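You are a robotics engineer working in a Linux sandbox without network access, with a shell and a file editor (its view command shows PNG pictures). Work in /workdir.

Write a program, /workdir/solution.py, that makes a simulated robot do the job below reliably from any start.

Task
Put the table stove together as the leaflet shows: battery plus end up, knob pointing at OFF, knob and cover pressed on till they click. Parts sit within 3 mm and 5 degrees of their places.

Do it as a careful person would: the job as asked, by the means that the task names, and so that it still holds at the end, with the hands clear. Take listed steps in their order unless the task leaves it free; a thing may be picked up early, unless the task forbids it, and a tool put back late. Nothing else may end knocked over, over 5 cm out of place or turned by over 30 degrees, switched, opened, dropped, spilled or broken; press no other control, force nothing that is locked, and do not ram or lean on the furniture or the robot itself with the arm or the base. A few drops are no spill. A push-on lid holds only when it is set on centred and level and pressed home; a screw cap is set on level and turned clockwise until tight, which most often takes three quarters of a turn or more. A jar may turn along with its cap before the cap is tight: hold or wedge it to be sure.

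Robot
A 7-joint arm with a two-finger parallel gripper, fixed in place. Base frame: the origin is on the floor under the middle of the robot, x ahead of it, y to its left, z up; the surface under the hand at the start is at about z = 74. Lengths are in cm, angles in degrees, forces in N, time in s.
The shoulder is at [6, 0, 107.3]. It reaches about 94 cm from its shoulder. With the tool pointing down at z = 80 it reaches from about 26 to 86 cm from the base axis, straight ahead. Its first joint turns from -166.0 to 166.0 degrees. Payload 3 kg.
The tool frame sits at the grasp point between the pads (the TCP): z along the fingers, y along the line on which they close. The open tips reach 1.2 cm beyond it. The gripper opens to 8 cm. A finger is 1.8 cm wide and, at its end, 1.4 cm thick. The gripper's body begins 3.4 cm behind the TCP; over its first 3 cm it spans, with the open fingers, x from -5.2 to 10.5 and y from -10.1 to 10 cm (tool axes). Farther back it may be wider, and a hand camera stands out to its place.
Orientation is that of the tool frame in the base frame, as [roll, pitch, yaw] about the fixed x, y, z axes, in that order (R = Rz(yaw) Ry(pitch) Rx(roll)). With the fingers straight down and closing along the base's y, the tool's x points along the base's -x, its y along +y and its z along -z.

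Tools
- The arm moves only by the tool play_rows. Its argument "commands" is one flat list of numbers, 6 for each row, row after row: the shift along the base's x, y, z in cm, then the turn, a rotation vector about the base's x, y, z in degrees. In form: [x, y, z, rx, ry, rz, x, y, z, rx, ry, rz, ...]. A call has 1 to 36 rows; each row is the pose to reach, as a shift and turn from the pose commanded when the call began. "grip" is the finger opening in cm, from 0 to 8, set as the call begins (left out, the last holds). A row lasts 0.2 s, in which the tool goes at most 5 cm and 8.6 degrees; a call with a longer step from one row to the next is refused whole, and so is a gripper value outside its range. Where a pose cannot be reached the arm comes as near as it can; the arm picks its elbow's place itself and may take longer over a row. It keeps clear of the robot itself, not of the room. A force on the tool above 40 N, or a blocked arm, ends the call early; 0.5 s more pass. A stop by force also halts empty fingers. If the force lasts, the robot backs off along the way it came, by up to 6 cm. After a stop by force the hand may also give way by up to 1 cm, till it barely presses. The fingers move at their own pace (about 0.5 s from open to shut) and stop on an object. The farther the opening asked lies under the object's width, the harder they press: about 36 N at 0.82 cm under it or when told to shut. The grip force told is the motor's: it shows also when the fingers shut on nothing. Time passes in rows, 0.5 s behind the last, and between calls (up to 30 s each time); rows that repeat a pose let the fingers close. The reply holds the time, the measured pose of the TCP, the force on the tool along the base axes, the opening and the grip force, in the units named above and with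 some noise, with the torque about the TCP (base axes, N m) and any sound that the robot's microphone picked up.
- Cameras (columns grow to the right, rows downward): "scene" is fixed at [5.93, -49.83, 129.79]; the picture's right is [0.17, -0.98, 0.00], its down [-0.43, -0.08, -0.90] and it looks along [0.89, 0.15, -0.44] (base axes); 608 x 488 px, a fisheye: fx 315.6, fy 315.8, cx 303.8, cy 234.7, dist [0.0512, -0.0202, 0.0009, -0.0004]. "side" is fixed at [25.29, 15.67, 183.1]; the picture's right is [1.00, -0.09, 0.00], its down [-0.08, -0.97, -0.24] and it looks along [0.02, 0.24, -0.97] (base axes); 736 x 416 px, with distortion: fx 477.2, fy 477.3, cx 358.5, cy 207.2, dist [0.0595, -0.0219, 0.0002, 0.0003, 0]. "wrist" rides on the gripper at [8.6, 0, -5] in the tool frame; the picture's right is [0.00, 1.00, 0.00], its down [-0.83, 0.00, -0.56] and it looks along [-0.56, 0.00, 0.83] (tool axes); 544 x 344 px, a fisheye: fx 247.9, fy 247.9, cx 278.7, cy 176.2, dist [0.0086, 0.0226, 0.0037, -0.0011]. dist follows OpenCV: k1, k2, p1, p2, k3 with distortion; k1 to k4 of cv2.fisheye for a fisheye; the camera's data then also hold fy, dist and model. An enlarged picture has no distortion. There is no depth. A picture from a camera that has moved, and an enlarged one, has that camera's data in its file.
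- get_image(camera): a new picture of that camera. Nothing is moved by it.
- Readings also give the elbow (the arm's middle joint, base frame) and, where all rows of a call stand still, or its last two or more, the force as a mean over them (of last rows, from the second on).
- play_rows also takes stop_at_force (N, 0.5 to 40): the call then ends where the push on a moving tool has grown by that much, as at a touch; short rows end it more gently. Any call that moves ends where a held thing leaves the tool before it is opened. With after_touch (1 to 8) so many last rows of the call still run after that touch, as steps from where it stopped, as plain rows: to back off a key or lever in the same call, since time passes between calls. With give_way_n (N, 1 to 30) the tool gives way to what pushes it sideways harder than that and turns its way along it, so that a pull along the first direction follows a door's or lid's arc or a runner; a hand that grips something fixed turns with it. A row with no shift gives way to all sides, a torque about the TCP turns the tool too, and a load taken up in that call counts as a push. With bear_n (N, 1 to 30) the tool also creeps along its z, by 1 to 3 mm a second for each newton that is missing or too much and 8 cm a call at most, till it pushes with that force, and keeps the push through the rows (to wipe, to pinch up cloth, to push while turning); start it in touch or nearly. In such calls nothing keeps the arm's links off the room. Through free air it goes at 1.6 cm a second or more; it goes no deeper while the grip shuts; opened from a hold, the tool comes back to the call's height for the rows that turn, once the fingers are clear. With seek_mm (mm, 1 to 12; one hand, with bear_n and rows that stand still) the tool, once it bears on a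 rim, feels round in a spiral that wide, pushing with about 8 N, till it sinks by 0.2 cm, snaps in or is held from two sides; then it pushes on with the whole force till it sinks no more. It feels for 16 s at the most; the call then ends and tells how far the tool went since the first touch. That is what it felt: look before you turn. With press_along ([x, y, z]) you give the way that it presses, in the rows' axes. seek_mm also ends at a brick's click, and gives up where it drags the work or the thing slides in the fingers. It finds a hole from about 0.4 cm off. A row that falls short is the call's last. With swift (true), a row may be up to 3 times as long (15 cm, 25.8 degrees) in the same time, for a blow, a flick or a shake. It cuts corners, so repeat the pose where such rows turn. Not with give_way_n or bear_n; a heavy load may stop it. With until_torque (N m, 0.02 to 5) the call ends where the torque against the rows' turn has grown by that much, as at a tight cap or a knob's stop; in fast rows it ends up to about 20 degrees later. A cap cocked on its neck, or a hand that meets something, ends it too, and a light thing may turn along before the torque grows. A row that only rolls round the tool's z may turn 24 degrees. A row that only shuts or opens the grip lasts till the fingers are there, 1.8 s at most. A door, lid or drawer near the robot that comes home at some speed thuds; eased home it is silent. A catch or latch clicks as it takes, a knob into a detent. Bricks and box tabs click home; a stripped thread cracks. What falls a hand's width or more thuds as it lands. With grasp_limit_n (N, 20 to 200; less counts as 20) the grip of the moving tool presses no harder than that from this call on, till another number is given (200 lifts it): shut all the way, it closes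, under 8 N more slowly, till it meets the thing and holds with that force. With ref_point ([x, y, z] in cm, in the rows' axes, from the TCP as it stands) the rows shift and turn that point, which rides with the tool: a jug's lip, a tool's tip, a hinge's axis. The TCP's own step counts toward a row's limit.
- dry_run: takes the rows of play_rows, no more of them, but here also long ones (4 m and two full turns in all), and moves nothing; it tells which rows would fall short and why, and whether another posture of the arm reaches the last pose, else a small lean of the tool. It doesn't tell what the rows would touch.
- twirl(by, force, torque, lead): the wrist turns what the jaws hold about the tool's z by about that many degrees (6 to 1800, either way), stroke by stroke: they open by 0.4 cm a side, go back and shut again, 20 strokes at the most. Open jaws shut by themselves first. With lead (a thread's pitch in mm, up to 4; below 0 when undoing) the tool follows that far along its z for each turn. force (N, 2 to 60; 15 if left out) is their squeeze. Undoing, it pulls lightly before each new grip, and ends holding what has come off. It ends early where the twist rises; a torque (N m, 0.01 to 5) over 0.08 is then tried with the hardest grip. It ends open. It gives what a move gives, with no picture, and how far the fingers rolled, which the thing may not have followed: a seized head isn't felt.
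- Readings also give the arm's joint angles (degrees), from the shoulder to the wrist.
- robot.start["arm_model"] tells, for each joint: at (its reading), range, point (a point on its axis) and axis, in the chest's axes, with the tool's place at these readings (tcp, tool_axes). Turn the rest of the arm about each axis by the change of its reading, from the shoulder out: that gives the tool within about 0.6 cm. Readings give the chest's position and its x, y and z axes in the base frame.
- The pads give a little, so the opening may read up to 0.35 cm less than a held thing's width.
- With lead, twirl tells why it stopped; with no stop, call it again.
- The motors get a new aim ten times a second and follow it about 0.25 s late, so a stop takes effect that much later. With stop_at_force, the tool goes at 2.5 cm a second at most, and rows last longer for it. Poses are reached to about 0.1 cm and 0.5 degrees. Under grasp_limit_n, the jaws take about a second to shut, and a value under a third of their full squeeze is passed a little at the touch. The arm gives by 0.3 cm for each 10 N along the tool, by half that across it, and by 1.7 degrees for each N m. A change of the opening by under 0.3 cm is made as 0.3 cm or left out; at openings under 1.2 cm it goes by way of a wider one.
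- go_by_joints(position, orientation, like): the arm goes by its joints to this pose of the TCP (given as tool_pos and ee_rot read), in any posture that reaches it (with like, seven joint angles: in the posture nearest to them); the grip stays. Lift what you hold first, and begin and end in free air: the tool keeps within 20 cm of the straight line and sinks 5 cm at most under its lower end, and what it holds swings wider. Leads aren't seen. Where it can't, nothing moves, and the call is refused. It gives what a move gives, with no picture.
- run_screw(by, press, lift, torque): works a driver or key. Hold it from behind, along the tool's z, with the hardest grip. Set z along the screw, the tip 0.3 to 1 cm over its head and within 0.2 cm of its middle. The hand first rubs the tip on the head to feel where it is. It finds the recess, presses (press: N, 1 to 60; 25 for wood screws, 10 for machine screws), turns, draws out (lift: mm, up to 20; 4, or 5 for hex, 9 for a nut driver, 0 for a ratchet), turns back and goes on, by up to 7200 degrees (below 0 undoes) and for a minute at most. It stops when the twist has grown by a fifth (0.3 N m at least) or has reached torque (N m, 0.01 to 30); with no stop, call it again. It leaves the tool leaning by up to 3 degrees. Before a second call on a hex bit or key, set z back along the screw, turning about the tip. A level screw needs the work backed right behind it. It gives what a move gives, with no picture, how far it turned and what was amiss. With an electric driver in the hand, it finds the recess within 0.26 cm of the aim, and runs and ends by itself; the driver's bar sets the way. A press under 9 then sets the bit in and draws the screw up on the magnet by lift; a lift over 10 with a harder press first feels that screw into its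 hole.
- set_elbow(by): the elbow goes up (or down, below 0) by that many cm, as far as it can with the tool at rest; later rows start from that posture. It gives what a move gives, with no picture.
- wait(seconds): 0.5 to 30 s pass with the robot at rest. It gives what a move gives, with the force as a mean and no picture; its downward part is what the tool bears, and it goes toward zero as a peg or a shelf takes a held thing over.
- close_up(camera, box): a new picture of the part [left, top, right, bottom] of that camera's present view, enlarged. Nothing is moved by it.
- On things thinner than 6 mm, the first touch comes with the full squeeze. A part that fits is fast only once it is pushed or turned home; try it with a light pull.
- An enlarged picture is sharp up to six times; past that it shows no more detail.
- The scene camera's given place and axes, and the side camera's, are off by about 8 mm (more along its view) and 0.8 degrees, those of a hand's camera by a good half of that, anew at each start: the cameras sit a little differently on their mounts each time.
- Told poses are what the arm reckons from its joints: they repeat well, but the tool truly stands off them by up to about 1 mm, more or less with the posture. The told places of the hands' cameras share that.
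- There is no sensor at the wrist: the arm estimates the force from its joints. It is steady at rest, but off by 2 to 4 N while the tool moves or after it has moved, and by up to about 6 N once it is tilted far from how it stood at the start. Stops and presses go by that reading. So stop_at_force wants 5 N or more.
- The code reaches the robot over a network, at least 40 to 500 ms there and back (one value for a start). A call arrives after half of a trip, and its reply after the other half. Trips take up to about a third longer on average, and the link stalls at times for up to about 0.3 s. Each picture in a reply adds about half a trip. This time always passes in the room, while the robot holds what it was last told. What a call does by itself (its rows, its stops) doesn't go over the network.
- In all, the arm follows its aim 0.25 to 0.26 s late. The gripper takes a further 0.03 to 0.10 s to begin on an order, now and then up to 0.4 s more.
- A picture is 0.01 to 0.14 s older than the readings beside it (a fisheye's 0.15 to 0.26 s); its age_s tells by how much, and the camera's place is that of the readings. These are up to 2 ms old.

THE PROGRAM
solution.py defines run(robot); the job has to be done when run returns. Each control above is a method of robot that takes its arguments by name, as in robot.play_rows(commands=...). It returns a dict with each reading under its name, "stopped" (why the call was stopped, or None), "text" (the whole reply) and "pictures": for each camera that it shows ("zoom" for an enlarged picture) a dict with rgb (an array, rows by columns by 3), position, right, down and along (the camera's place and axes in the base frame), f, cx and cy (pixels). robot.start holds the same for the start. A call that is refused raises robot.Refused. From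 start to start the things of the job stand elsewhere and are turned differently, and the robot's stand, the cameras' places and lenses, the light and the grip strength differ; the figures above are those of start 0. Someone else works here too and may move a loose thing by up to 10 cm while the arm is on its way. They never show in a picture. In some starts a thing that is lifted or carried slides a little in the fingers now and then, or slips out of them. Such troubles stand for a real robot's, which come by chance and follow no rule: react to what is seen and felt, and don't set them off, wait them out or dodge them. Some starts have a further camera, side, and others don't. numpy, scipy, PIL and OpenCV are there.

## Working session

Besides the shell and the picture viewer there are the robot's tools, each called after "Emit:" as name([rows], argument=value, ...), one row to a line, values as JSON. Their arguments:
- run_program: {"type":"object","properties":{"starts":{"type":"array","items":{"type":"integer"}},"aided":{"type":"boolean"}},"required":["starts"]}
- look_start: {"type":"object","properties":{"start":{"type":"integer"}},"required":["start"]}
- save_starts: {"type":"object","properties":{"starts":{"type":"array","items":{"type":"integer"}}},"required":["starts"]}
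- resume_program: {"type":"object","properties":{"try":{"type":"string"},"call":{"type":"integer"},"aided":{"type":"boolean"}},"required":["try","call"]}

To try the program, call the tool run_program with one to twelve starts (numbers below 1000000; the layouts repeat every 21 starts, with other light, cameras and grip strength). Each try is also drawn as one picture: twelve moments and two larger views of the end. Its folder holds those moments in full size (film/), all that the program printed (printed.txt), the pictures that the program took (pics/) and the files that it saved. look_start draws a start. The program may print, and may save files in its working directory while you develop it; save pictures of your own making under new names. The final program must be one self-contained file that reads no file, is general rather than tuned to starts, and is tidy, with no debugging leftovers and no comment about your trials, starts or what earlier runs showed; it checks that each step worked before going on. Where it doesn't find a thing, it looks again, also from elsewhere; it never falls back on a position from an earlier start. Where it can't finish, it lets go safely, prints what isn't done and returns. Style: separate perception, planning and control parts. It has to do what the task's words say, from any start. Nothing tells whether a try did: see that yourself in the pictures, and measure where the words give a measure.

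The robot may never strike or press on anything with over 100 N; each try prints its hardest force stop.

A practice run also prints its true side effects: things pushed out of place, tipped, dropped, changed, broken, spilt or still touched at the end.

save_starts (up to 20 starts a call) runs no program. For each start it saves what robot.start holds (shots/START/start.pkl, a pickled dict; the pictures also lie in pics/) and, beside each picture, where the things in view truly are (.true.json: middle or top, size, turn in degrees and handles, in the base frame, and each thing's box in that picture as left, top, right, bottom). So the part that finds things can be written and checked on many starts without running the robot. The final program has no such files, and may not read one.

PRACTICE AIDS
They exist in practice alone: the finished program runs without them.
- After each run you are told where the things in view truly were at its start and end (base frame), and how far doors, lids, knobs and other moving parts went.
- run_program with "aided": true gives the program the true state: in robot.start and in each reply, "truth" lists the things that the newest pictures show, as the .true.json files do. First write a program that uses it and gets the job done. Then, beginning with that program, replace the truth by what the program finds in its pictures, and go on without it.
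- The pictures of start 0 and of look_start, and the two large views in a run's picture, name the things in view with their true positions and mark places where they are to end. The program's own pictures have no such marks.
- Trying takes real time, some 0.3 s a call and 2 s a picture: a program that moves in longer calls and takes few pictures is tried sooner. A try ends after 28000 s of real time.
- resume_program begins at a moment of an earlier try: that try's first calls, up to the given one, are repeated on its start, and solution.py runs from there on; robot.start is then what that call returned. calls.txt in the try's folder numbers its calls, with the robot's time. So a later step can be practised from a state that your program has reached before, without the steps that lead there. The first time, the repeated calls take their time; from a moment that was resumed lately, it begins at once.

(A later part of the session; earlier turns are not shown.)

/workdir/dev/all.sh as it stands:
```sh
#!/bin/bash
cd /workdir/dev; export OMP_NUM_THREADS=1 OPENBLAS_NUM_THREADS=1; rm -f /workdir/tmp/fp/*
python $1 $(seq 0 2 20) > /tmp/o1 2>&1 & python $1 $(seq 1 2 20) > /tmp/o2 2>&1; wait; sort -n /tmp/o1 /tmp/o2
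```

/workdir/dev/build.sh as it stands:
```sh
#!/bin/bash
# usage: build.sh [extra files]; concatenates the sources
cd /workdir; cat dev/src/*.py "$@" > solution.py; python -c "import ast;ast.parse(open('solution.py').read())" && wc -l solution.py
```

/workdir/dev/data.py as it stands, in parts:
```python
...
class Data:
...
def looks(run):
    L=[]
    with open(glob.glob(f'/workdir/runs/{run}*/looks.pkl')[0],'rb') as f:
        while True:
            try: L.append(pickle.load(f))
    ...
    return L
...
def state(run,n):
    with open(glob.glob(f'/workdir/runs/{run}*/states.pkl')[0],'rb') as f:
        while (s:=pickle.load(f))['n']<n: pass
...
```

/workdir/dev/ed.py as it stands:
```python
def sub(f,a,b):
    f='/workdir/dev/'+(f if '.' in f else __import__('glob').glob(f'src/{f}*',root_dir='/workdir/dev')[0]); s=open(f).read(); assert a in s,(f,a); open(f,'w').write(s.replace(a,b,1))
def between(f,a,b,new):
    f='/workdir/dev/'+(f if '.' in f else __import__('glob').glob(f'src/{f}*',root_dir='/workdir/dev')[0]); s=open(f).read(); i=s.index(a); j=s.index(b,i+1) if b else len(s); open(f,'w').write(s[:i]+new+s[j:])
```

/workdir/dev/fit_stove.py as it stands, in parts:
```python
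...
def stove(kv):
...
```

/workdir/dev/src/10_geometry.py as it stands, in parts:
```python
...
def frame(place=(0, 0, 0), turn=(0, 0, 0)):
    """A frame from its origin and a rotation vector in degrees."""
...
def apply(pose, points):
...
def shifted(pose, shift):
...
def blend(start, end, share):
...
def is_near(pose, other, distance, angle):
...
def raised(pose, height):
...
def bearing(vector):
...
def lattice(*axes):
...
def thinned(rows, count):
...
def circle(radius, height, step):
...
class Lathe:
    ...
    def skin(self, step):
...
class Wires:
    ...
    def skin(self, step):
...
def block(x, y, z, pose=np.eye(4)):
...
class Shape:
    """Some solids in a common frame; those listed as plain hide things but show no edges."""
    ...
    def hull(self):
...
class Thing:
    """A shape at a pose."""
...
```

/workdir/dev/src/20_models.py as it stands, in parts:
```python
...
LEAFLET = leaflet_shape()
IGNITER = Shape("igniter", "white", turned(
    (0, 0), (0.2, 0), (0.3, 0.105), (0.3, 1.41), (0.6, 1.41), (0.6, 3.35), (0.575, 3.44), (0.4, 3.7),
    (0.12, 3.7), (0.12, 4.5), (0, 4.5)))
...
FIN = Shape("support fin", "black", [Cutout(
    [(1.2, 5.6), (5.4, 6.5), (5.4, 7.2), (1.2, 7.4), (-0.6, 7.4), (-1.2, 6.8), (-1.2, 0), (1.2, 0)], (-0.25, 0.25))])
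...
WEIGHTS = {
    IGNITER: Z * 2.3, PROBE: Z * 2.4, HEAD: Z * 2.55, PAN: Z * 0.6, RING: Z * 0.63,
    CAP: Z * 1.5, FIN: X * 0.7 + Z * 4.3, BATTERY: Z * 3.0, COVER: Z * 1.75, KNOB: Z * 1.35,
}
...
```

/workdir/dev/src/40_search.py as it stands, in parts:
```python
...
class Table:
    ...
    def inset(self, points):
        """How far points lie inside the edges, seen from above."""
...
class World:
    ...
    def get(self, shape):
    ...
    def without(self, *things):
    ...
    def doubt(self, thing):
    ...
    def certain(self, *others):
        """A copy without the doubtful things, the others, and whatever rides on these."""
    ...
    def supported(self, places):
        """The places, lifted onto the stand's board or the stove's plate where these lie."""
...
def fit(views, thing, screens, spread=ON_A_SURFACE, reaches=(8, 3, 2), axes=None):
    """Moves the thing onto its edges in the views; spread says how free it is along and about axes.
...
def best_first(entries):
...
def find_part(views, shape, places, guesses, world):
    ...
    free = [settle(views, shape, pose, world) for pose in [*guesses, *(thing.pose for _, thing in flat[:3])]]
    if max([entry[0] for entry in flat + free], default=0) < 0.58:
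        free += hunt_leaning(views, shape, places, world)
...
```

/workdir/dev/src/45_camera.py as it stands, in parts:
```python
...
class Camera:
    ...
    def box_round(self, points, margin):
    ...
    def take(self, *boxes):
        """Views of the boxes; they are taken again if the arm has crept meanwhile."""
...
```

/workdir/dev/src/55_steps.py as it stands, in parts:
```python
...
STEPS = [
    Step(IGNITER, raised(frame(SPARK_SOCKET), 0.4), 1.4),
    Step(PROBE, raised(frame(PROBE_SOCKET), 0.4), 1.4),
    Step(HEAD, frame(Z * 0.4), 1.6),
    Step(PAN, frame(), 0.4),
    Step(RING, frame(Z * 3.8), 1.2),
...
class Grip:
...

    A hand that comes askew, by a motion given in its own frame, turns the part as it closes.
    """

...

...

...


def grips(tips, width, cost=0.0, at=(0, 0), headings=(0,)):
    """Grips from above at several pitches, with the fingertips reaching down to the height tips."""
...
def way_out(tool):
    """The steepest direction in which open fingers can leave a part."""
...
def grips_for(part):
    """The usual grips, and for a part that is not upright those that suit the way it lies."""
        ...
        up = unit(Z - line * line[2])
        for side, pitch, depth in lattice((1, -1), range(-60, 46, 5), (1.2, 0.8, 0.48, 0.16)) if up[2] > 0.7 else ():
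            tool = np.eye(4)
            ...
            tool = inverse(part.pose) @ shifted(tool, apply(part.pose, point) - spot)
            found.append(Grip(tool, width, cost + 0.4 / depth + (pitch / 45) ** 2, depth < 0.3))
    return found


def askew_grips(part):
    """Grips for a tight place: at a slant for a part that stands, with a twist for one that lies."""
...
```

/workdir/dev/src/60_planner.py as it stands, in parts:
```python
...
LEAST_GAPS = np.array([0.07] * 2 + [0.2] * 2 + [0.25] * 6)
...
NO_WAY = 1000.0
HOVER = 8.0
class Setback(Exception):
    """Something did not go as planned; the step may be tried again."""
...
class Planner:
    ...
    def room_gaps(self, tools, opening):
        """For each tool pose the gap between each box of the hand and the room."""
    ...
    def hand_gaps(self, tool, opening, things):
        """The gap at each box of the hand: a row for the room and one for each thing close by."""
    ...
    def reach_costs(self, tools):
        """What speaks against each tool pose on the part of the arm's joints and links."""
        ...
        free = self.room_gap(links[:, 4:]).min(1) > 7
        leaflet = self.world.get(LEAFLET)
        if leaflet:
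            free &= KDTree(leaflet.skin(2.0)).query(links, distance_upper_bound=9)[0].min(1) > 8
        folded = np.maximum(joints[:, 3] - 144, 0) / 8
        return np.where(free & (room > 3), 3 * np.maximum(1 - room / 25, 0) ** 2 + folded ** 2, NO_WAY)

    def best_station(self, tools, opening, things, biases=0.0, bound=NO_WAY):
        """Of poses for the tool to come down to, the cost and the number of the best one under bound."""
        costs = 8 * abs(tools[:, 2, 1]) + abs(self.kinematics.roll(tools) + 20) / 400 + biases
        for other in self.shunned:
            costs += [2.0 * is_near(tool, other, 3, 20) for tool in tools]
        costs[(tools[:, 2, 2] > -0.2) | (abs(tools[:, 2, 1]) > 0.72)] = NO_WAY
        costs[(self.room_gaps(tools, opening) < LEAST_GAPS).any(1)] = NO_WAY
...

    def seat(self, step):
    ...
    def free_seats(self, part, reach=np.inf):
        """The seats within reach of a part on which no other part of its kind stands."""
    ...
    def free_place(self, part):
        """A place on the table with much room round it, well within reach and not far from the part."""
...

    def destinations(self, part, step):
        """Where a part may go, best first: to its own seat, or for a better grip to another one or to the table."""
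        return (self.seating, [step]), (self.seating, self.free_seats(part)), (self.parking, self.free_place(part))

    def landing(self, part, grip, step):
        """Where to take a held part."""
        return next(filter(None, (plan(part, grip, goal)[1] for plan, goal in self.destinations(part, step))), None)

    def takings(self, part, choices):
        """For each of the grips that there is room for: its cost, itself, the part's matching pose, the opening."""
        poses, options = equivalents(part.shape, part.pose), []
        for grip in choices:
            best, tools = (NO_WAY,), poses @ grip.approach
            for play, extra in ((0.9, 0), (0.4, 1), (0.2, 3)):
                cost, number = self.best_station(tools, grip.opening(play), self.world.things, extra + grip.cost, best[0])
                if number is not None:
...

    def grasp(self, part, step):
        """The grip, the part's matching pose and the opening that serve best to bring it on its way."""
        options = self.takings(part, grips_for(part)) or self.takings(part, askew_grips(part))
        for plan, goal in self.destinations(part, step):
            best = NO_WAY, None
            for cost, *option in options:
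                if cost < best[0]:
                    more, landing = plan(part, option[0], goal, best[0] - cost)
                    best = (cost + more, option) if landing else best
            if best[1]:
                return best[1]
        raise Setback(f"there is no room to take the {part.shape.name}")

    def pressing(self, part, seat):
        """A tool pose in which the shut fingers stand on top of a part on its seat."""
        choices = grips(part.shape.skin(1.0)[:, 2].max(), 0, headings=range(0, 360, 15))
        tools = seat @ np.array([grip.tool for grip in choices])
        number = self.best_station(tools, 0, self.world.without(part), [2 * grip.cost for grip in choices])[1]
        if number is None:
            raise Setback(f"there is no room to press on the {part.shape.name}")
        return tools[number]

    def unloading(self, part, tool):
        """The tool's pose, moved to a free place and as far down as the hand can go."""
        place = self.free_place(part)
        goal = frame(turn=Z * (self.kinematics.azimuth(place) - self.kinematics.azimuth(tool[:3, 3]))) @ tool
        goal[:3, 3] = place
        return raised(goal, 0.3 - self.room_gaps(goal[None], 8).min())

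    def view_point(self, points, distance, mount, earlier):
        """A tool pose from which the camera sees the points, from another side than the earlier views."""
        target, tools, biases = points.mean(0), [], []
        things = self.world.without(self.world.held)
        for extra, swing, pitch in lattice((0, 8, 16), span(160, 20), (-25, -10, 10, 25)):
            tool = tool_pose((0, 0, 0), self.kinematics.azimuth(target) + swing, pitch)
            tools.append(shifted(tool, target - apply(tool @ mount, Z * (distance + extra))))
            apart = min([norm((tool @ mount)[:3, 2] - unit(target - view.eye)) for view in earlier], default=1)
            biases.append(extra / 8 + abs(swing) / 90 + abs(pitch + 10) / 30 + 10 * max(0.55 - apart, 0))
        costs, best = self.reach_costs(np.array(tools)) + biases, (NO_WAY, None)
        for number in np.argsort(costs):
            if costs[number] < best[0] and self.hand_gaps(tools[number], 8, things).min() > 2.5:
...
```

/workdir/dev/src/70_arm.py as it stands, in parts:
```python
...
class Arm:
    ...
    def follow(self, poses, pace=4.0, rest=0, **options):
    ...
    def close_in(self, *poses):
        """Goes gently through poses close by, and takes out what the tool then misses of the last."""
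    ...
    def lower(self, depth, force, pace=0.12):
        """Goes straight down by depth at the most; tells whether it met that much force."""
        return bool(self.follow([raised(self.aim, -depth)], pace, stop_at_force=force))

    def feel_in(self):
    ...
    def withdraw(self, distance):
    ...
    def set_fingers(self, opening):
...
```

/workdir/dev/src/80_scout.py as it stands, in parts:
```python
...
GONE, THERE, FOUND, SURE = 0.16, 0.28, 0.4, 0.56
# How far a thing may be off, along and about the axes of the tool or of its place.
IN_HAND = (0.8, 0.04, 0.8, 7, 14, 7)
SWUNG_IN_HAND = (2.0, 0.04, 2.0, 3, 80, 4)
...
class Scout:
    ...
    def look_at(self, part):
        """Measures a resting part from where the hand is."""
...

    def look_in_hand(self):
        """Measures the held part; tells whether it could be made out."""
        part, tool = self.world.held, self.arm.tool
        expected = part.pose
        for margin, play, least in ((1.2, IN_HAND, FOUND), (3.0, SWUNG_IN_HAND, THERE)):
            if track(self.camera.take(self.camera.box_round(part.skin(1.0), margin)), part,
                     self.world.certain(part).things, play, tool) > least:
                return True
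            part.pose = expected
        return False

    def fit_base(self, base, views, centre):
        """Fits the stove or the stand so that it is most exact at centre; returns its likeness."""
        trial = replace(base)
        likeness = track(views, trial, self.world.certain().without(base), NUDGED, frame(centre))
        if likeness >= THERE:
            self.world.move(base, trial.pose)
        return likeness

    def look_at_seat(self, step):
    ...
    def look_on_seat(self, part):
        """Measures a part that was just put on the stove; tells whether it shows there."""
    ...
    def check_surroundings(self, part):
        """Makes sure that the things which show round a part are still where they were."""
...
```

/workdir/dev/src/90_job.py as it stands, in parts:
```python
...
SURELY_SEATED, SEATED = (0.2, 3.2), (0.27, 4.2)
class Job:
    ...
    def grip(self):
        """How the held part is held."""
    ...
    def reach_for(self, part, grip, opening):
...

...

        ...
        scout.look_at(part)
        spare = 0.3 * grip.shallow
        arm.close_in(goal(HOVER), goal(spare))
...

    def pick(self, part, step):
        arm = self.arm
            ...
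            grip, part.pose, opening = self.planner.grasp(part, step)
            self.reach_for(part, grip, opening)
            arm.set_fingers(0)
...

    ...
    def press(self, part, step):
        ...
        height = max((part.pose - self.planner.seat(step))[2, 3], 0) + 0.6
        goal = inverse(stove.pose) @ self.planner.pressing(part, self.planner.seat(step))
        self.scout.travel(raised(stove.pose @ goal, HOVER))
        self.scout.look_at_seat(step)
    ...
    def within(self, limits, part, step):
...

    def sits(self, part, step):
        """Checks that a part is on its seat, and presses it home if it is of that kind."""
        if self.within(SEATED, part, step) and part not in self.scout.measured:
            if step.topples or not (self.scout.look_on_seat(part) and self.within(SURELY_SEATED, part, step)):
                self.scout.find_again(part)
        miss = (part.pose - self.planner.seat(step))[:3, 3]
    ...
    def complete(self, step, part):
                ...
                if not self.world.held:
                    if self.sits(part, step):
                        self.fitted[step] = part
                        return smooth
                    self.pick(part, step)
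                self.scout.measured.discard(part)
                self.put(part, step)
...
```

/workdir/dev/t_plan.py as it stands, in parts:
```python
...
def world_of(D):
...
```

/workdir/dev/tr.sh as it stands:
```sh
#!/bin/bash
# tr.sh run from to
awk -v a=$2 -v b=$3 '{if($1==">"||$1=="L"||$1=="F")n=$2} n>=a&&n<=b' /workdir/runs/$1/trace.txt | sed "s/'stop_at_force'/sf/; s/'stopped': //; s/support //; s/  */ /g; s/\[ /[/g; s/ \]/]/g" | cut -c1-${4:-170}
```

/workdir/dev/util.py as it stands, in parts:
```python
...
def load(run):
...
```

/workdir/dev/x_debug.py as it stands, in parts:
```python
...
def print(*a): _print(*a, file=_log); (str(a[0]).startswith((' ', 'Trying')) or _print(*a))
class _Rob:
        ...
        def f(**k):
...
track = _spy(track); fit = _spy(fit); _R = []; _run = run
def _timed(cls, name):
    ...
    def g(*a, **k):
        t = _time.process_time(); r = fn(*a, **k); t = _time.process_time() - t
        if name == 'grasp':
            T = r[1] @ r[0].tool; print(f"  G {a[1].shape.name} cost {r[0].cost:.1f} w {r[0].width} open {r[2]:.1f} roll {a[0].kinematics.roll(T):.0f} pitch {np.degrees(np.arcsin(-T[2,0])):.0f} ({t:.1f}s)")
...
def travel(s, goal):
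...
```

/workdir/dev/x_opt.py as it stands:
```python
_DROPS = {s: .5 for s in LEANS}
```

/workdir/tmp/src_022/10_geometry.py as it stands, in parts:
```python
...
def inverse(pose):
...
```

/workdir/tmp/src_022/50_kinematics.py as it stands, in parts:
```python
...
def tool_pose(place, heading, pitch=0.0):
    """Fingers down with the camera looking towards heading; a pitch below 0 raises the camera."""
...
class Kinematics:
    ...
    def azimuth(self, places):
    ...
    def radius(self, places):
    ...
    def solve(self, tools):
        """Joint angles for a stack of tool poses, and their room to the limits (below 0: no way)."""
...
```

```bash
cd /workdir/dev && cat > e1.py <<'E'
from ed import *
sub('55','(1.2, 0.8, 0.48, 0.16)) if up','(1.2, 0.8, 0.48, 0)) if up')
sub('55','cost + 0.4 / depth + (pitch / 45) ** 2, depth < 0.3)','cost + 0.4 / max(depth, 0.16) + (pitch / 45) ** 2, depth == 0)')
sub('55','''    A hand that comes askew, by''','''    For a shallow grip the fingertips go on down till they touch what the part lies on.
    A hand that comes askew, by''')
sub('90','spare = 0.3 * grip.shallow','spare = 0.16 * grip.shallow')
sub('70','''        """Goes straight down by depth at the most; tells whether it met that much force."""
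        return bool(self.follow([raised(self.aim, -depth)], pace, stop_at_force=force))
''','''        """Goes straight down by depth, or till it meets that much force; tells whether it met anything."""
        before = self.force[2]
        stopped = self.follow([raised(self.aim, -depth)], pace, stop_at_force=force)
        return bool(stopped) or self.force[2] - before > max(0.6 * force, 6)
''')
sub('40','if max([entry[0] for entry in flat + free], default=0) < 0.58:','if max([entry[0] for entry in flat + free], default=0) < (0.8 if shape is FIN else 0.58):')
between('80','    def look_in_hand(self):','    def fit_base','''    def look_in_hand(self):
        """Measures the held part, which counts as unmoved unless the picture clearly says otherwise.

        Tells whether it could be made out.
        """
        part, tool = self.world.held, self.arm.tool
        screens = self.world.certain(part).things
        for margin, play, least in ((1.2, IN_HAND, FOUND), (3.0, SWUNG_IN_HAND, THERE)):
            views = self.camera.take(self.camera.box_round(part.skin(1.0), margin))
            unmoved, moved = replace(part), replace(part)
            likeness, pose = fit(views, unmoved, screens, FIRM_IN_HAND, (9, 4, 2), tool), unmoved.pose
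            if (better := track(views, moved, screens, play, tool)) > likeness + 0.12:
                likeness, pose = better, moved.pose
            if likeness > least:
                part.pose = pose
                return True
        return False

''')
sub('80','IN_HAND = (0.8, 0.04','FIRM_IN_HAND = (0.012, 0.012, 0.012, 0.3, 0.3, 0.3)\nIN_HAND = (0.8, 0.04')
sub('60','''        leaflet = self.world.get(LEAFLET)
        if leaflet:
            free &= KDTree(leaflet.skin(2.0)).query(links, distance_upper_bound=9)[0].min(1) > 8
        folded = np.maximum(joints[:, 3] - 144, 0) / 8
''','''        skins = np.vstack([thing.skin(2.0) for thing in self.world.without(self.world.held)])
        free &= KDTree(skins).query(links, distance_upper_bound=9)[0].min(1) > 8
        folded = np.maximum(joints[:, 3] - 144, 0) / 8 + np.maximum(5 - joints[:, 5], 0) / 8
''')
sub('60','''        for other in self.shunned:
            costs += [2.0 * is_near(tool, other, 3, 20) for tool in tools]
''','''        costs += [5.0 * sum(is_near(tool, other, 3, 18) for other in self.shunned) ** 2 for tool in tools]
''')
E
python e1.py; cat t_plan.py; cat > t4.py <<'E'
from data import *
np.set_printoptions(precision=1,suppress=True,linewidth=200)
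for run,n in (('031_start12',572),('031_start12',588),('031_start2',650),('031_start2',1206),('031_start13',522),('031_start13',616),('031_start20',490),('031_start20',451)):
    W,P,s=state(run+'/'*0,n) if run!='031_start2' else state('031_start[2]/../031_start2/.',n) if 0 else state(run,n)
    part=W.doubtful[0]; l=[l for l in looks(run) if l['fn']=='find_part' and l['n']<=n][-1]; part.pose=l['found'][0][1]; W.doubtful=[]
    step=next(st for i,st in enumerate(STEPS) if i not in s['fitted'])
    t=time.time()
    try:
        g,p,o=P.grasp(part,step); T=p@g.tool; print(run,n,part.middle,'cost %.1f w %.1f pitch %.0f'%(g.cost,g.width,np.degrees(np.arcsin(-T[2,0]))),P.kinematics.solve([T])[0],'%.0fs'%(time.time()-t))
    except Setback as e: print(run,n,part.middle,e)
E
sed -i "s#glob.glob(f'/workdir/runs/{run}\*/looks.pkl')\[0\]#sorted(glob.glob(f'/workdir/runs/{run}*/looks.pkl'),key=len)[0]#; s#glob.glob(f'/workdir/runs/{run}\*/states.pkl')\[0\]#sorted(glob.glob(f'/workdir/runs/{run}*/states.pkl'),key=len)[0]#" data.py; python t4.py; python -c "
import pickle;print(pickle.load(open('/workdir/runs/010_start0/start.pkl','rb'))['arm_model'])"
```

```text
from data import *
def world_of(D):
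    W=World(); W.table=find_table(D.views('wide'),np.array([6.,0,0]))
    W.things=[Thing(k,D.pose(n)) for n,k in KINDS.items()]; W.things+=[Thing(FIN,W.get(STAND).pose@h) for h in HOLDERS]
    return W,Planner(Kinematics(D.start),W)
def pitch(T): return np.degrees(np.arctan2(-T[2,0],-T[2,2]))
if __name__=='__main__':
  for i in map(int,sys.argv[1:]):
    D=Data(i); W,P=world_of(D); used=[]; o=f'{i:2d}'; t0=time.time(); at=tool_pose(P.kinematics.place(P.kinematics.azimuth(W.get(STOVE).middle),36,112),0)
    for st in STEPS:
        part=next(t for t in W.things if t.shape is st.shape and t not in used); used.append(part)
        try:
            g,part.pose,op=P.grasp(part,st); T=part.pose@g.approach; w1=P.route(at,raised(T,HOVER),op); L=P.landing(part,g,st); W.held=part; part.pose=raised(part.pose,1.8)
            w=P.route(raised(T,1.8),raised(L.pose@g.tool,st.depth+1.8),g.width); (len(sys.argv)==2 and print(st.shape.name,(w[:,2,3]-T[2,3]).round().astype(int))); at=raised(L.pose@g.tool,8)
            if g.cost>.9 or op-g.width<1.3 or L.short>(.7 if st.shape is BATTERY else 0) or not L.step or w[-1][2,3]>98 or w1[-1][2,3]>96: o+=f' {st.shape.name.split()[-1]}(c{g.cost:.1f} p{pitch(T):.0f}/{norm(turn_between(g.tool,g.approach)):.0f} play{(op-g.width)/2:.1f} s{L.short} {"" if L.step else "PARK"} h{w1[-1][2,3]:.0f}/{w[-1][2,3]:.0f})'
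        except Setback as e: o+=f' !!{st.shape.name}: {e}'
        part.pose=W.get(STOVE).pose@st.seat; W.held=None
    print(o,f'{time.time()-t0:.0f}s',flush=True)
031_start12 572 [59.5 44.9 74.2] cost 2.8 w 2.4 pitch 25 [[ 41.1  47.8   4.2 104.1  43.6   5.8 -59.5]] 6s
{'at': [42.46, -5.72, 0.62, 133.95, 0.03, 51.8, 43.04], 'range': [[-164.0, 164.0], [-99.0, 99.0], [-164.0, 164.0], [6.0, 174.0], [-164.0, 164.0], [-33.0, 179.0], [-209.0, 119.0]], 'point': [[6.0, 0.0, 0.0], [6.0, 0.0, 0.0], [3.68, -2.13, 31.44], [9.67, 3.48, 32.26], [35.45, 27.56, 14.98], [35.45, 27.56, 14.98], [41.88, 33.56, 4.28]], 'axis': [[0.0, 0.0, 1.0], [-0.6751, 0.7377, 0.0], [-0.0735, -0.0673, 0.995], [-0.683, 0.7304, -0.0011], [0.5743, 0.536, -0.6188], [-0.6827, 0.7307, -0.0006], [0.0001, -0.0008, -1.0]], 'slides': [False, False, False, False, False, False, False], 'tcp': [41.88, 33.55, -5.72], 'tool_axes': [[-1.0, -0.0003, -0.0001], [-0.0003, 1.0, -0.0008], [0.0001, -0.0008, -1.0]]}Traceback (most recent call last):
  File "/workdir/dev/t4.py", line 5, in <module>
    part=W.doubtful[0]; l=[l for l in looks(run) if l['fn']=='find_part' and l['n']<=n][-1]; part.pose=l['found'][0][1]; W.doubtful=[]
         ~~~~~~~~~~^^^
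IndexError: list index out of range
```

```bash
cd /workdir/dev && cat >> data.py <<'E'
def fallen(run,n):
    l=[l for l in looks(run) if l['fn']=='find_part' and l['n']<=n][-1]; W,P,s=state(run,l['n']-1)
    if not W.doubtful: W,P,s=state(run,l['n']-7)
    part=next(t for t in W.doubtful if t.shape.name==l['name']); part.pose=l['found'][0][1]; W.doubtful=[]
    return W,P,part,next(st for i,st in enumerate(STEPS) if i not in s['fitted'])
E
cat > t4.py <<'E'
from data import *
np.set_printoptions(precision=1,suppress=True,linewidth=200)
for run,n in (('031_start12',588),('031_start2',650),('031_start2',1206),('031_start13',522),('031_start13',616),('031_start20',490),('031_start20',451)):
    W,P,part,step=fallen(run,n); t=time.time()
    try:
        g,p,o=P.grasp(part,step); T=p@g.tool; print(run,n,part.middle,'cost %.1f w %.1f pitch %.0f'%(g.cost,g.width,np.degrees(np.arcsin(-T[2,0]))),P.kinematics.solve([T])[0],'%.0fs'%(time.time()-t))
    except Setback as e: print(run,n,part.middle,e)
E
python t4.py; ./all.sh t_plan.py
```

```text
031_start12 588 [59.5 44.9 74.3] cost 4.1 w 6.6 pitch 15 [[ 39.   46.    0.9 105.   16.9  15.6 -36. ]] 6s
031_start2 650 [10.4 57.9 74.2] cost 2.8 w 2.4 pitch 25 [[  81.    44.2    0.6  101.1   26.8   51.6 -141.5]] 4s
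031_start2 1206 [12.1 57.  74.2] cost 2.8 w 2.4 pitch 25 [[  82.6   46.2   -0.1   95.7   -3.1   63.  -184.6]] 7s
031_start13 522 [45.5 45.8 79.2] there is no room to take the support fin
031_start13 616 [73.3  6.9 74.2] cost 3.3 w 2.4 pitch -40 [[ 13.9  46.1  -2.8 102.  -66.5  39.7 -51. ]] 7s
031_start20 490 [17.4 50.3 74.3] there is no room to take the support fin
031_start20 451 [17.3 51.5 74.3] cost 8.4 w 2.4 pitch -30 [[ 76.4  43.4   0.1 101.5  10.3  64.2  12.1]] 35s
 0 knob(c1.2 p-30/0 play0.9 s0  h84/85) 19s
 1 ring(c1.2 p-30/0 play0.9 s0  h84/88) 17s
 2 18s
 3 cap(c0.4 p-10/0 play0.2 s0  h87/89) 19s
 4 15s
 5 probe(c4.8 p20/0 play0.9 s0  h87/88) 16s
 6 15s
 7 head(c1.6 p-40/0 play0.9 s0  h85/89) fin(c1.2 p-30/0 play0.7 s0  h90/90) fin(c1.6 p-40/0 play0.7 s0  h90/90) battery(c1.2 p-30/0 play0.9 s0.7  h89/88) 16s
 8 knob(c1.6 p-40/0 play0.9 s0  h84/84) 16s
 9 probe(c4.0 p-0/0 play0.9 s0  h88/88) 19s
10 18s
11 17s
12 cap(c1.2 p-30/0 play0.9 s0  h85/89) 16s
13 probe(c4.8 p-20/0 play0.5 s0  h88/88) 20s
14 16s
15 knob(c1.2 p-30/0 play0.9 s0  h84/84) 15s
16 !!igniter: there is no room to take the igniter 20s
17 knob(c1.2 p-30/0 play0.9 s0  h84/85) 17s
18 22s
19 battery(c1.6 p-40/0 play0.9 s0.7  h88/88) 18s
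20 igniter(c1.6 p-40/0 play0.9 s0  h85/86) probe(c1.2 p-30/0 play0.9 s0  h85/88) 18s
```

```bash
cd /workdir/dev && grep -n "FIRM_IN_HAND" src/80* | head -3; cat > e2.py <<'E'
from ed import *
between('60','    def grasp(self, part, step):','    def unloading','''    def grasp(self, part, step):
        """The grip, the part's matching pose and the opening that serve best to bring it on its way, or None."""
        options = self.takings(part, grips_for(part)) or self.takings(part, askew_grips(part))
        best = NO_WAY, None
        for detour, plan, goal in self.destinations(part, step):
            for cost, *option in options:
                if cost + detour < best[0]:
                    more, landing = plan(part, option[0], goal, best[0] - cost - detour)
                    best = (cost + detour + more, option) if landing else best
        return best[1]

    def touching(self, part, spots, biases=0.0):
        """A tool pose in which the shut fingers stand on one of some spots on a part."""
        choices = grips(0, 0, headings=range(0, 360, 15))
        tools = np.array([shifted(grip.tool, spot) for spot in spots for grip in choices])
        biases = np.add.outer(np.zeros(len(spots)) + biases, [2 * grip.cost for grip in choices]).ravel()
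        number = self.best_station(tools, 0, self.world.without(part), biases)[1]
        if number is None:
            raise Setback(f"there is no room for the fingers at the {part.shape.name}")
        return tools[number]

    def dragging(self, part):
        """Two tool poses between which the shut fingers, standing on a part, draw it into the open."""
        skin, others, weight = part.skin(0.45), self.world.without(part), apply(part.pose, WEIGHTS[part.shape])
        points = np.array([weight, *thinned(skin, 6)])
        spots = np.array([skin[(skin[:, 2] - norm((skin - point)[:, :2], axis=1) / 2).argmax()] for point in points])
        start = self.touching(part, spots, norm(spots - weight, axis=1))
        walls = np.vstack([thing.skin(0.6) for thing in others])
        walls, options = KDTree(walls[walls[:, 2] > skin[:, 2].min() + 0.15, :2]), []
        for way in circle(1, 0, 0.26)[1]:
            shifts = way * np.arange(9)[:, None]
            gaps = walls.query((skin + shifts[:, None])[..., :2], distance_upper_bound=8)[0].clip(0, 8)
            levels = self.world.supported(weight + 1.3 * shifts)[:, 2]
            for shift, gap, level in zip(shifts[1:], gaps[1:], levels[1:]):
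                if gap.min() < min(gaps[0].min(), 0.6) or level != levels[0] or self.world.table.inset(weight + shift) < 5:
                    break
                if (self.hand_gaps(shifted(start, shift), 0, others) < LEAST_GAPS).any():
                    break
                options.append((gap.mean() - self.reach_costs([shifted(start, shift)])[0], shifted(start, shift)))
        if not options:
            raise Setback(f"there is no room to take the {part.shape.name}")
        return start, best_first(options)[0][1]

''')
between('60','    def destinations','    def takings','''    def destinations(self, part, step):
        """Where a part may go and what that detour costs: to its own seat, or for a better grip elsewhere."""
        return [(0, self.seating, [step]), (25, self.seating, self.free_seats(part)),
                (35, self.parking, self.free_place(part))]

    def landing(self, part, grip, step):
        """Where to take a held part, or None."""
        best = NO_WAY, None
        for detour, plan, goal in self.destinations(part, step):
            if detour < best[0]:
                cost, landing = plan(part, grip, goal, best[0] - detour)
                best = (cost + detour, landing) if landing else best
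        return best[1]

''')
sub('90','''        goal = inverse(stove.pose) @ self.planner.pressing(part, self.planner.seat(step))
''','''        top = apply(self.planner.seat(step), Z * part.shape.hull[:, 2].max())
        goal = inverse(stove.pose) @ self.planner.touching(part, [top])
''')
between('90','    def pick(self, part, step):','            self.reach_for','''    def drag(self, part):
        """Draws a part that the open fingers cannot get round to where there is more room."""
        arm = self.arm
        try:
            start, end = self.planner.dragging(part)
            self.scout.travel(raised(start, HOVER))
            self.scout.check_surroundings(part)
            self.scout.look_at(part)
            arm.set_fingers(0)
            self.planner.shunned.append(start)
            arm.close_in(raised(start, HOVER), raised(start, 0.4))
            arm.lower(0.9, 5, 0.06)
            pressing = raised(arm.aim, -0.2)
            arm.follow([pressing, shifted(pressing, (end - start)[:3, 3])], 0.4, 2, stop_at_force=20)
            arm.withdraw(HOVER)
        finally:
            self.world.doubt(part)

    def pick(self, part, grip, pose, opening):
        arm, part.pose = self.arm, pose
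        try:
''')
sub('90','''                    if self.sits(part, step):
                        self.fitted[step] = part
                        return smooth
                    self.pick(part, step)
''','''                    if self.sits(part, step, smooth):
                        self.fitted[step] = part
                        return smooth
                    grasp = self.planner.grasp(part, step)
                    if not grasp:
                        self.drag(part)
                        raise Setback(f"the {part.shape.name} had to be drawn into the open")
                    self.pick(part, *grasp)
''')
sub('90','''    def sits(self, part, step):
        """Checks that a part is on its seat, and presses it home if it is of that kind."""
        if self.within(SEATED, part, step) and part not in self.scout.measured:
            if step.topples or not (self.scout.look_on_seat(part) and self.within(SURELY_SEATED, part, step)):
''','''    def sits(self, part, step, smooth):
        """Checks that a part is on its seat, and presses it home if it is of that kind.

        One look is enough only for a steady part that went in smoothly.
        """
        if self.within(SEATED, part, step) and part not in self.scout.measured:
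            glance = smooth and not step.topples and self.scout.look_on_seat(part)
            if not (glance and self.within(SURELY_SEATED, part, step)):
''')
sub('x_debug.py',"if name == 'grasp':","if name == 'grasp' and r:")
E
python e2.py; cat > t4.py <<'E'
from data import *
np.set_printoptions(precision=1,suppress=True,linewidth=200)
for run,n in (('031_start13',522),('031_start20',490),('031_start2',1102)):
    W,P,part,step=fallen(run,n); t=time.time()
    try:
        a,b=P.dragging(part); print(run,n,part.middle,a[:3,3],(b-a)[:3,3],'pitch %.0f'%(np.degrees(np.arcsin(-a[2,0]))),'%.0fs'%(time.time()-t))
        part.pose=shifted(part.pose,(b-a)[:3,3]); g=P.grasp(part,step); print('   then',g and (g[0].cost,g[0].width),'%.0fs'%(time.time()-t))
    except Setback as e: print(run,n,part.middle,e)
E
python t4.py
```

```text
13:FIRM_IN_HAND = (0.012, 0.012, 0.012, 0.3, 0.3, 0.3)
142:            likeness, pose = fit(views, unmoved, screens, FIRM_IN_HAND, (9, 4, 2), tool), unmoved.pose
031_start13 522 [45.5 45.8 79.2] [46.8 44.8 80.7] [ 0. -3.  0.] pitch -0 1s
   then (np.float64(4.197530864197531), 6.6) 38s
031_start20 490 [17.4 50.3 74.3] [15.8 50.5 75.9] [2.1 7.7 0. ] pitch -10 4s
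   then (np.float64(5.549382716049383), 7.4) 12s
031_start2 1102 [37.3 32.1 80.2] [37.6 30.9 81.6] [ 1.4 -1.4  0. ] pitch -0 0s
   then (np.float64(5.8086419753086425), 7.4) 36s
```

Emit:
look_start(start=16)

```text
t: 0.0
tool_pos: [50.87, 3.62, 101.68]
ee_rot: [-180.0, 0.0, 180.0]
force: [0.0, 0.0, 0.0]
wrist_torque: [0.0, 0.0, 0.0]
gripper_width: 8.0
grip_force: 0.1
joint angles: [3.6, -12.7, 1.0, 141.4, 0.3, 51.3, 4.4]
elbow: [7.08, 0.2, 139.9]
chest position: [0.01, -0.01, 107.3]
chest axes: [[1.0, 0.0, 0.0], [0.0, 1.0, 0.0], [0.0, 0.0, 1.0]]
pictures: runs/032_start16/pics/000_scene.png, runs/032_start16/pics/000_wrist.png, runs/032_start16/pics/000_side.png
```

```bash
cd /workdir/dev && cat > t5.py <<'E'
from t_plan import *
np.set_printoptions(precision=1,suppress=True,linewidth=200)
D=Data(16); W,P=world_of(D)
for t in W.things: print(t.shape.name,t.pose[:3,3],round(bearing(t.pose[:3,0])),'r %.1f az %.0f'%(P.kinematics.radius(t.middle),P.kinematics.azimuth(t.middle)))
print(W.table.pose[:3,3],bearing(W.table.pose[:3,0]),W.table.half)
ig=W.get(IGNITER); print('in leaflet',apply(inverse(W.get(LEAFLET).pose),ig.middle),'in table',apply(inverse(W.table.pose),ig.middle))
im=np.full((700,700,3),255,np.uint8); f=lambda p:(int(350-(p[1]-35)*5),int(350-(p[0]-35)*5))
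for t in [*W.things,W.table.rim]:
    for p in t.skin(1.0): cv2.circle(im,f(p),1,(0,0,255) if t is ig else (0,int(np.clip((p[2]-74)*10,0,255)),0),-1)
cv2.circle(im,f((6,0)),8,(255,0,0),-1); cv2.imwrite('/workdir/tmp/top.png',im)
E
python t5.py
```

```text
igniter [86.4 37.8 74. ] -18 r 88.8 az 25
flame probe [64.8 39.3 74. ] 17 r 70.7 az 34
burner head [22.3 46.1 74. ] -45 r 48.9 az 71
drip pan [29.6 62.6 74. ] -47 r 66.9 az 69
flame ring [16.3 52.  74. ] 85 r 53.0 az 79
centre cap [58.4 10.4 74. ] -132 r 53.4 az 11
battery [11.6 62.1 74. ] -165 r 62.4 az 85
battery cover [70.7  1.  74. ] -71 r 64.7 az 1
knob [52.2 13.1 74. ] 76 r 48.0 az 16
parts stand [68.2 20.5 74. ] -136 r 65.5 az 18
stove [39.4 37.7 79. ] -39 r 51.9 az 45
leaflet [69.4 55.3 74. ] -47 r 84.1 az 41
support fin [66.5 29.2 75. ] -136 r 65.1 az 25
support fin [69.9 25.6 75. ] -136 r 66.9 az 21
support fin [73.4 22.  75. ] -136 r 69.0 az 17
support fin [76.9 18.4 75. ] -136 r 71.4 az 14
[56.1 48.8 74. ] 44.6569447401666 [35. 65.]
in leaflet [24.4  0.5  2.2] in table [ 13.8 -29.1   2.2]
```

View /workdir/runs/032_start16/pics/000_side.png

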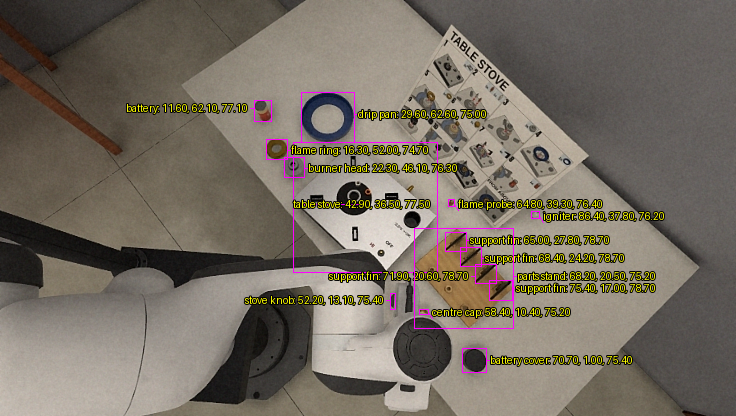

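View /workdir/runs/032_start16/pics/000_scene.png

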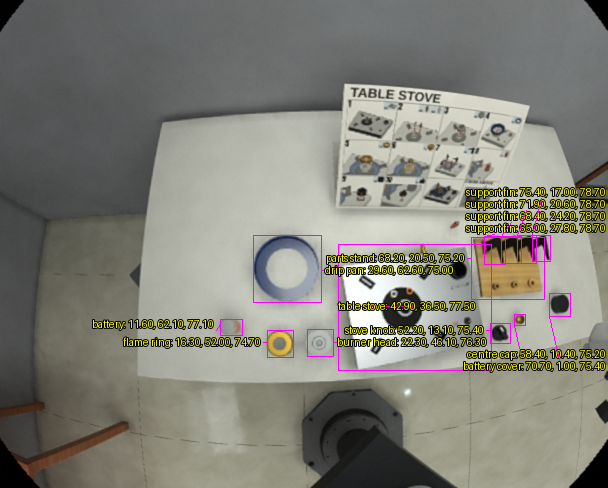

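```bash
cd /workdir/dev && cat > t5.py <<'E'
from t_plan import *
np.set_printoptions(precision=1,suppress=True,linewidth=200)
D=Data(16); W,P=world_of(D); ig=W.get(IGNITER); lf=W.get(LEAFLET); K=P.kinematics
G=lattice(range(0,360,10),range(-80,51,10),range(-50,51,10),(2.9,4.6))
T=np.array([tool_pose(ig.pose[:3,3]+Z*z,h,p)@frame(turn=X*s) for h,p,s,z in G])
ok=(P.room_gaps(T,2.5)>=LEAST_GAPS).all(1); G,T=G[ok],T[ok]
J,room=K.solve(T); ok=room>-0.5; G,T,J,room=G[ok],T[ok],J[ok],room[ok]; print(len(G))
rc=P.reach_costs(T); H=T.copy(); H[:,:3,3]+=way_out(T)*HOVER; rh=P.reach_costs(H)
out=[]
for g,t,j,r,a,b,h in zip(G,T,J,room,rc,rh,H):
    gap=P.hand_gaps(t,2.5,W.without(ig))[1:]
    if not len(gap) or gap.min()>-.8: out.append((abs(g[2]),g,gap.min() if len(gap) else 9,min(P.hand_gaps(blend(t,h,s),2.5,[lf])[-1].min() for s in (.3,.6,1)),r,a,b,j))
print(len(out))
for o in sorted(out,key=lambda o:(o[0],-o[2]))[:25]: print(o[1],'gap %.1f up %.1f room %.0f rc %.0f %.0f'%o[2:7],o[7].round())
E
python t5.py; ls /workdir/runs/031_start2/ /workdir/runs/031_start2/film | head -40 | tr '\n' ' '
```

```text
236
0
/workdir/runs/031_start2/: calls.txt film film.png looks.pkl ov pics printed.txt solution.py states.pkl trace.txt  /workdir/runs/031_start2/film: 00_0s.png 01_81s.png 02_181s.png 03_269s.png 04_432s.png 05_672s.png 06_1030s.png 07_1345s.png 08_1655s.png 09_1934s.png 10_2405s.png 11_2935s.png 
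```

```bash
cd /workdir/dev && cat > t5.py <<'E'
from t_plan import *
np.set_printoptions(precision=1,suppress=True,linewidth=200)
D=Data(16); W,P=world_of(D); ig=W.get(IGNITER); lf=W.get(LEAFLET); K=P.kinematics
print(D.t['leaflet'])
sheet=Thing(Shape('s','white',[block((-21,21),(0,30.5),(-.2,.2),frame((0,-9.7,.4),X*59))]),lf.pose); rest=W.without(ig,lf)
G=lattice(range(0,360,10),range(-80,61,10),range(-50,51,10),(2.9,4.6))
T=np.array([tool_pose(ig.pose[:3,3]+Z*z,h,p)@frame(turn=X*s) for h,p,s,z in G])
ok=(P.room_gaps(T,2.0)>=LEAST_GAPS).all(1); G,T=G[ok],T[ok]
gap=np.array([P.hand_gaps(t,2.0,[sheet,*rest])[1:].min(initial=9) for t in T]); ok=gap>.45; G,T,gap=G[ok],T[ok],gap[ok]; print(len(G))
flange=T[:,:3,3]-T[:,:3,2]*10.0
# distance of nearest possible wrist centre from the shoulder
top=T[:,:3,3]-T[:,:3,2]*20.7; d=K.shoulder-top; along=(d*T[:,:3,2]).sum(1); across=norm(d-along[:,None]*T[:,:3,2],axis=1); dist=np.hypot(along,across-8.8)
print('max',norm(K.points[3]-K.points[0])+norm(K.points[4]-K.points[3]))
J,room=K.solve(T)
for s in (0,10,20,30,40):
    I=np.where(abs(G[:,2])==s)[0]
    for i in I[np.argsort(dist[I])[:5]]: print(G[i],'gap %.1f dist %.1f room %.0f'%(gap[i],dist[i],room[i]),J[i].round())
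E
python t5.py
```

```text
{'name': 'leaflet', 'centre': [69.4, 55.3, 87.3], 'size': [42.0, 19.3, 26.5], 'yaw': -47.0, 'tilt': 0, 'foot_top_z': [74.0, 100.5]}
746
max 71.93540911347304
[270.  -70.    0.    4.6] gap 0.5 dist 76.9 room -1 [15. 99.  4. 13. 65. 66. 78.]
[280.  -50.    0.    2.9] gap 0.5 dist 79.1 room -1 [16. 99.  3.  6. 34. 82. 98.]
[280.  -60.    0.    4.6] gap 1.0 dist 79.2 room -1 [14. 99.  3.  9. 43. 83. 88.]
[280.  -60.    0.    2.9] gap 1.0 dist 79.5 room -1 [14. 99.  4. 18. 42. 77. 85.]
[280.  -70.    0.    4.6] gap 1.4 dist 79.8 room -1 [13. 99.  5. 15. 52. 81. 80.]
[280.  -70.  -10.    4.6] gap 0.5 dist 76.7 room -1 [15. 98.  5. 14. 66. 65. 74.]
[260.  -60.   10.    4.6] gap 0.5 dist 76.9 room -1 [14. 76.  4. 36. 54. 61. 85.]
[260.  -70.   10.    4.6] gap 0.5 dist 77.0 room -1 [15. 99.  4. 11. 66. 68. 83.]
[110.   40.   10.    4.6] gap 0.6 dist 77.5 room -1 [  18.   69.    3.   40.   42.   48. -113.]
[290.  -60.  -10.    4.6] gap 1.0 dist 78.8 room -1 [14. 99.  3.  6. 45. 84. 85.]
[120.   40.   20.    4.6] gap 0.8 dist 76.6 room -1 [  18.   69.    3.   36.   46.   50. -121.]
[250.  -70.   20.    4.6] gap 0.5 dist 77.3 room -1 [15. 99.  4.  8. 67. 70. 87.]
[250.  -60.   20.    4.6] gap 0.6 dist 77.3 room -1 [13. 79.  5. 36. 53. 64. 90.]
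[130.   30.   20.    4.6] gap 0.9 dist 77.5 room -1 [  19.   69.    2.   43.   37.   46. -128.]
[130.   30.   20.    2.9] gap 1.3 dist 77.8 room -1 [  19.   69.    2.   43.   38.   44. -130.]
[140.   30.   30.    4.6] gap 1.0 dist 76.8 room -1 [  18.   69.    3.   36.   42.   49. -137.]
[160.   10.   30.    2.9] gap 0.7 dist 76.9 room -1 [  20.   69.    2.   37.   32.   45. -156.]
[150.   20.   30.    4.6] gap 0.8 dist 77.0 room -1 [  19.   69.    2.   37.   35.   49. -145.]
[240.  -70.   30.    4.6] gap 0.5 dist 77.5 room -1 [14. 99.  4.  6. 69. 71. 89.]
[240.  -60.   30.    4.6] gap 0.8 dist 77.6 room -1 [ 15.  99.   4.  10.  56.  72. 100.]
[170.   10.   40.    4.6] gap 1.0 dist 77.0 room -1 [  18.   69.    3.   36.   41.   50. -171.]
[350.  -10.  -40.    4.6] gap 0.5 dist 77.0 room -1 [18. 69.  3. 36. 41. 50.  9.]
[230.  -70.   40.    4.6] gap 0.6 dist 77.6 room -1 [14. 99.  4.  6. 71. 72. 91.]
[  0.  -10.  -40.    4.6] gap 0.7 dist 79.0 room -1 [17. 94.  4. 21. 25. 76. 18.]
[180.   10.   40.    4.6] gap 0.7 dist 79.0 room -1 [  17.   94.    4.   21.   26.   75. -162.]
```

```bash
cd /workdir/dev && ./tr.sh 031_start20 464 468 120; echo "_RESUME = ('031_start20', 467, 1)" > x_opt.py && ./build.sh dev/x_debug.py dev/x_opt.py
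```

```text
 > 464 t=1055 n=2 [16.6 55.08 75.59] F [-0.9 0.5 -0.4] w 5.8 0.0 
 > 465 t=1057 n=4 {'grip': 0} [16.6 55.23 75.93] F [-0.7 1.5 5.9] w 0.0 21.5 
 > 466 t=1059 n=4 {'grip': 5.7999999999984} [16.59 55.24 75.94] F [-0.2 -0.1 -2.1] w 5.79 0.0 
Trying again: the fingers missed the fin.
 > 467 t=1061 n=7 [16.61 55.06 79.61] F [-1.5 1.2 -1.5] w 5.79 0.1 
 > 468 t=1063 n=6 [16.65 55.05 84.04] F [-1. 0.3 -1.6] w 5.79 0.1 
2482 solution.py
```

Emit:
resume_program(try="031_start20", call=467, aided=true)

```text
start 20: the program ran to its end; ended at 1598 s after 221 calls; force stops 0; side effects: none; picture: runs/033_start20/film.png
truly, at the start (base frame, cm): table stove middle [29.9, 40.8, 77.5], turned -132.0 degrees; igniter middle [27.4, 17.1, 76.2], turned 5.0 degrees; flame probe middle [39.2, 10.7, 76.4], turned -136.0 degrees; burner head middle [5.7, 55.1, 76.3], turned -18.0 degrees; flame ring middle [-4.9, 79.5, 74.7], turned 77.0 degrees; centre cap middle [44.0, 12.6, 75.2], turned -33.0 degrees; drip pan middle [14.2, 66.3, 75.0], turned 44.0 degrees; support fin middle [44.8, 30.6, 78.7], turned 45.0 degrees; support fin middle [48.4, 27.1, 78.7], turned 45.0 degrees; support fin middle [51.9, 23.6, 78.7], turned 45.0 degrees; support fin middle [55.4, 20.0, 78.7], turned 45.0 degrees; battery middle [9.3, 47.4, 77.1], turned 61.0 degrees; battery cover middle [50.9, 3.5, 75.4], turned -102.0 degrees; stove knob middle [38.4, 17.3, 75.4], turned -137.0 degrees
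truly, at the end (base frame, cm): table stove middle [29.9, 40.8, 77.5], turned -132.0 degrees; igniter middle [34.9, 43.4, 81.6], turned 128.0 degrees; flame probe middle [32.6, 40.8, 81.8], turned 17.0 degrees; burner head middle [31.2, 44.3, 81.7], turned 29.0 degrees; flame ring middle [31.3, 44.4, 83.4], turned 65.0 degrees; centre cap middle [31.3, 44.4, 84.0], turned 58.0 degrees; drip pan middle [31.2, 44.3, 80.0], turned 60.0 degrees; support fin middle [31.7, 36.8, 82.7], turned -86.0 degrees; support fin middle [48.4, 27.0, 78.7], turned 45.0 degrees; support fin middle [51.9, 23.5, 78.7], turned 45.0 degrees; support fin middle [55.5, 20.0, 78.7], turned 45.0 degrees; battery middle [9.3, 47.4, 77.1], turned 61.0 degrees; battery cover middle [50.9, 3.5, 75.4], turned -102.0 degrees; stove knob middle [38.3, 17.4, 75.4], turned -137.0 degrees; parts stand middle [48.3, 23.4, 75.2], turned -45.0 degrees
The stove is put together.
VERDICT ['support fin 10.59 1', 'support fin 15.01 1', 'support fin 10.63 1', 'battery 24.40 0', 'battery cover 36.46 0', 'knob 29.45 5']
real 529s cpu 134s
```

```bash
cd /workdir/dev && ./sm.sh 033; ./tr.sh 033_start20 484 512 150
```

```text
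== 033_start20: F475 0.89 90°; F484 0.88 90°; 496 fin had to be drawn into open; F507 0.90 90°; F516 0.80 90°; 529 fin had to be drawn into open; F539 0.95 90°; F545 0.89 90°; G543 fin w7.4 p-20; F583 0.94 90°; F589 0.80 90°; G587 fin w2.4 p25; G643 fin w6.6 p-3; 
 VERDICT ['support fin 10.59 1', 'support fin 15.01 1', 'support fin 10.63 1', 'battery 24.40 0', 'battery cover 36.46 0', 'knob 29.45 5'];
 F 484 fin 2s 0.88 [17.4 50.3 74.2] 90; 0.72 [17.4 50.3 74.3] 90; 0.72 [17.4 50.3 74.3] 90; 0.71 [17.4 50.3 74.3] 90; {'name': 'support fin', 'centre'
 T grasp 32.6s
 > 485 t=1135 n=22 [16.8 55.11 84.02] F [-0.5 -1.6 -0.9] w 8.0 0.1 
 > 486 t=1136 n=1 [16.8 55.11 84.03] F [-0.5 -1.5 -0.9] w 8.0 0.1 
 L 490 look_at fin 0.93 [-0.04 0. -0.01] [-0. -0. 0.1] err [0.09 -0.06 0.03] yaw 148.0 tilt 90 90.0
 > 491 t=1141 n=4 {'grip': 0} [16.8 55.11 84.02] F [-0.5 -1.5 -0.9] w 0.0 20.8 
 > 492 t=1146 n=20 {sf: 8} [16.77 55.04 76.33] F [0.5 0.1 -0.7] w 0.0 20.4 
 > 493 t=1150 n=16 {sf: 5} [16.77 55.18 75.88] F [0.8 0. 0.1] w 0.0 20.3 {'row 13: FORCE; LINE'}
 > 494 t=1155 n=22 {sf: 20} [14.71 62.76 75.65] F [0. 0.9 -1.7] w 0.0 21.3 
 > 495 t=1156 n=2 {sf: 20} [14.7 62.78 75.67] F [-0.1 1.3 -1.6] w 0.0 20.6 
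 > 496 t=1159 n=11 [14.75 62.77 83.68] F [0.1 0.1 -1.6] w 0.0 20.7 
Trying again: the fin had to be drawn into the open.
 > 497 t=1161 n=7 [14.68 62.82 87.67] F [0. -0.1 -0.7] w 0.0 20.6 
 > 498 t=1163 n=5 [14.68 62.82 87.67] F [0.1 -0.1 -0.8] w 0.0 20.9 
 > 499 t=1165 n=4 {'grip': 8} [14.68 62.82 87.67] F [0.1 0. -0.8] w 8.0 0.1 
 > 500 t=1168 n=13 [16.82 49.82 96.77] F [0.1 0.9 -1.8] w 8.0 0.0 
 > 503 t=1174 n=19 [12.33 54.46 96.76] F [1.3 -0.6 -0.8] w 8.0 0.0 
 L 507 fit_base stove 0.80 [0.04 -0. -0.] [0.1 0. -0.2] err [0.11 -0.14 0.08] yaw -132.0 tilt 0 0.1
 L 507 on_seats fin 0.17 [-0.09 0.01 -0.05] [-0.5 -1.2 -0.2] err [7.06 -7.59 8.96] yaw 148.0 tilt 90 8.9
 L 507 on_seats fin 0.01 [-0.01 0. 0.] [0. -0.1 0.] err [2.46 -7.16 8.73] yaw 148.0 tilt 90 1.9
 F 507 fin 6s 0.90 [17.4 50.6 74.3] 90; 0.84 [17.4 50.6 74.4] 89; 0.46 [15.7 44.4 74.2] 90; 0.44 [13.8 52.8 74.3] 90; {'name': 'support fin', 'centre'
 > 508 t=1190 n=21 [16.71 52.42 88.07] F [-0.8 -1.3 -0.7] w 8.0 0.1 
 > 511 t=1197 n=22 [16.35 51.97 88.14] F [2.9 0.6 -1.2] w 8.0 0.1 
 > 512 t=1200 n=9 [16.23 51.81 88.17] F [0.8 1.3 -1.5] w 8.0 0.0 J [52 14 26 138 -24 22 -141]
```

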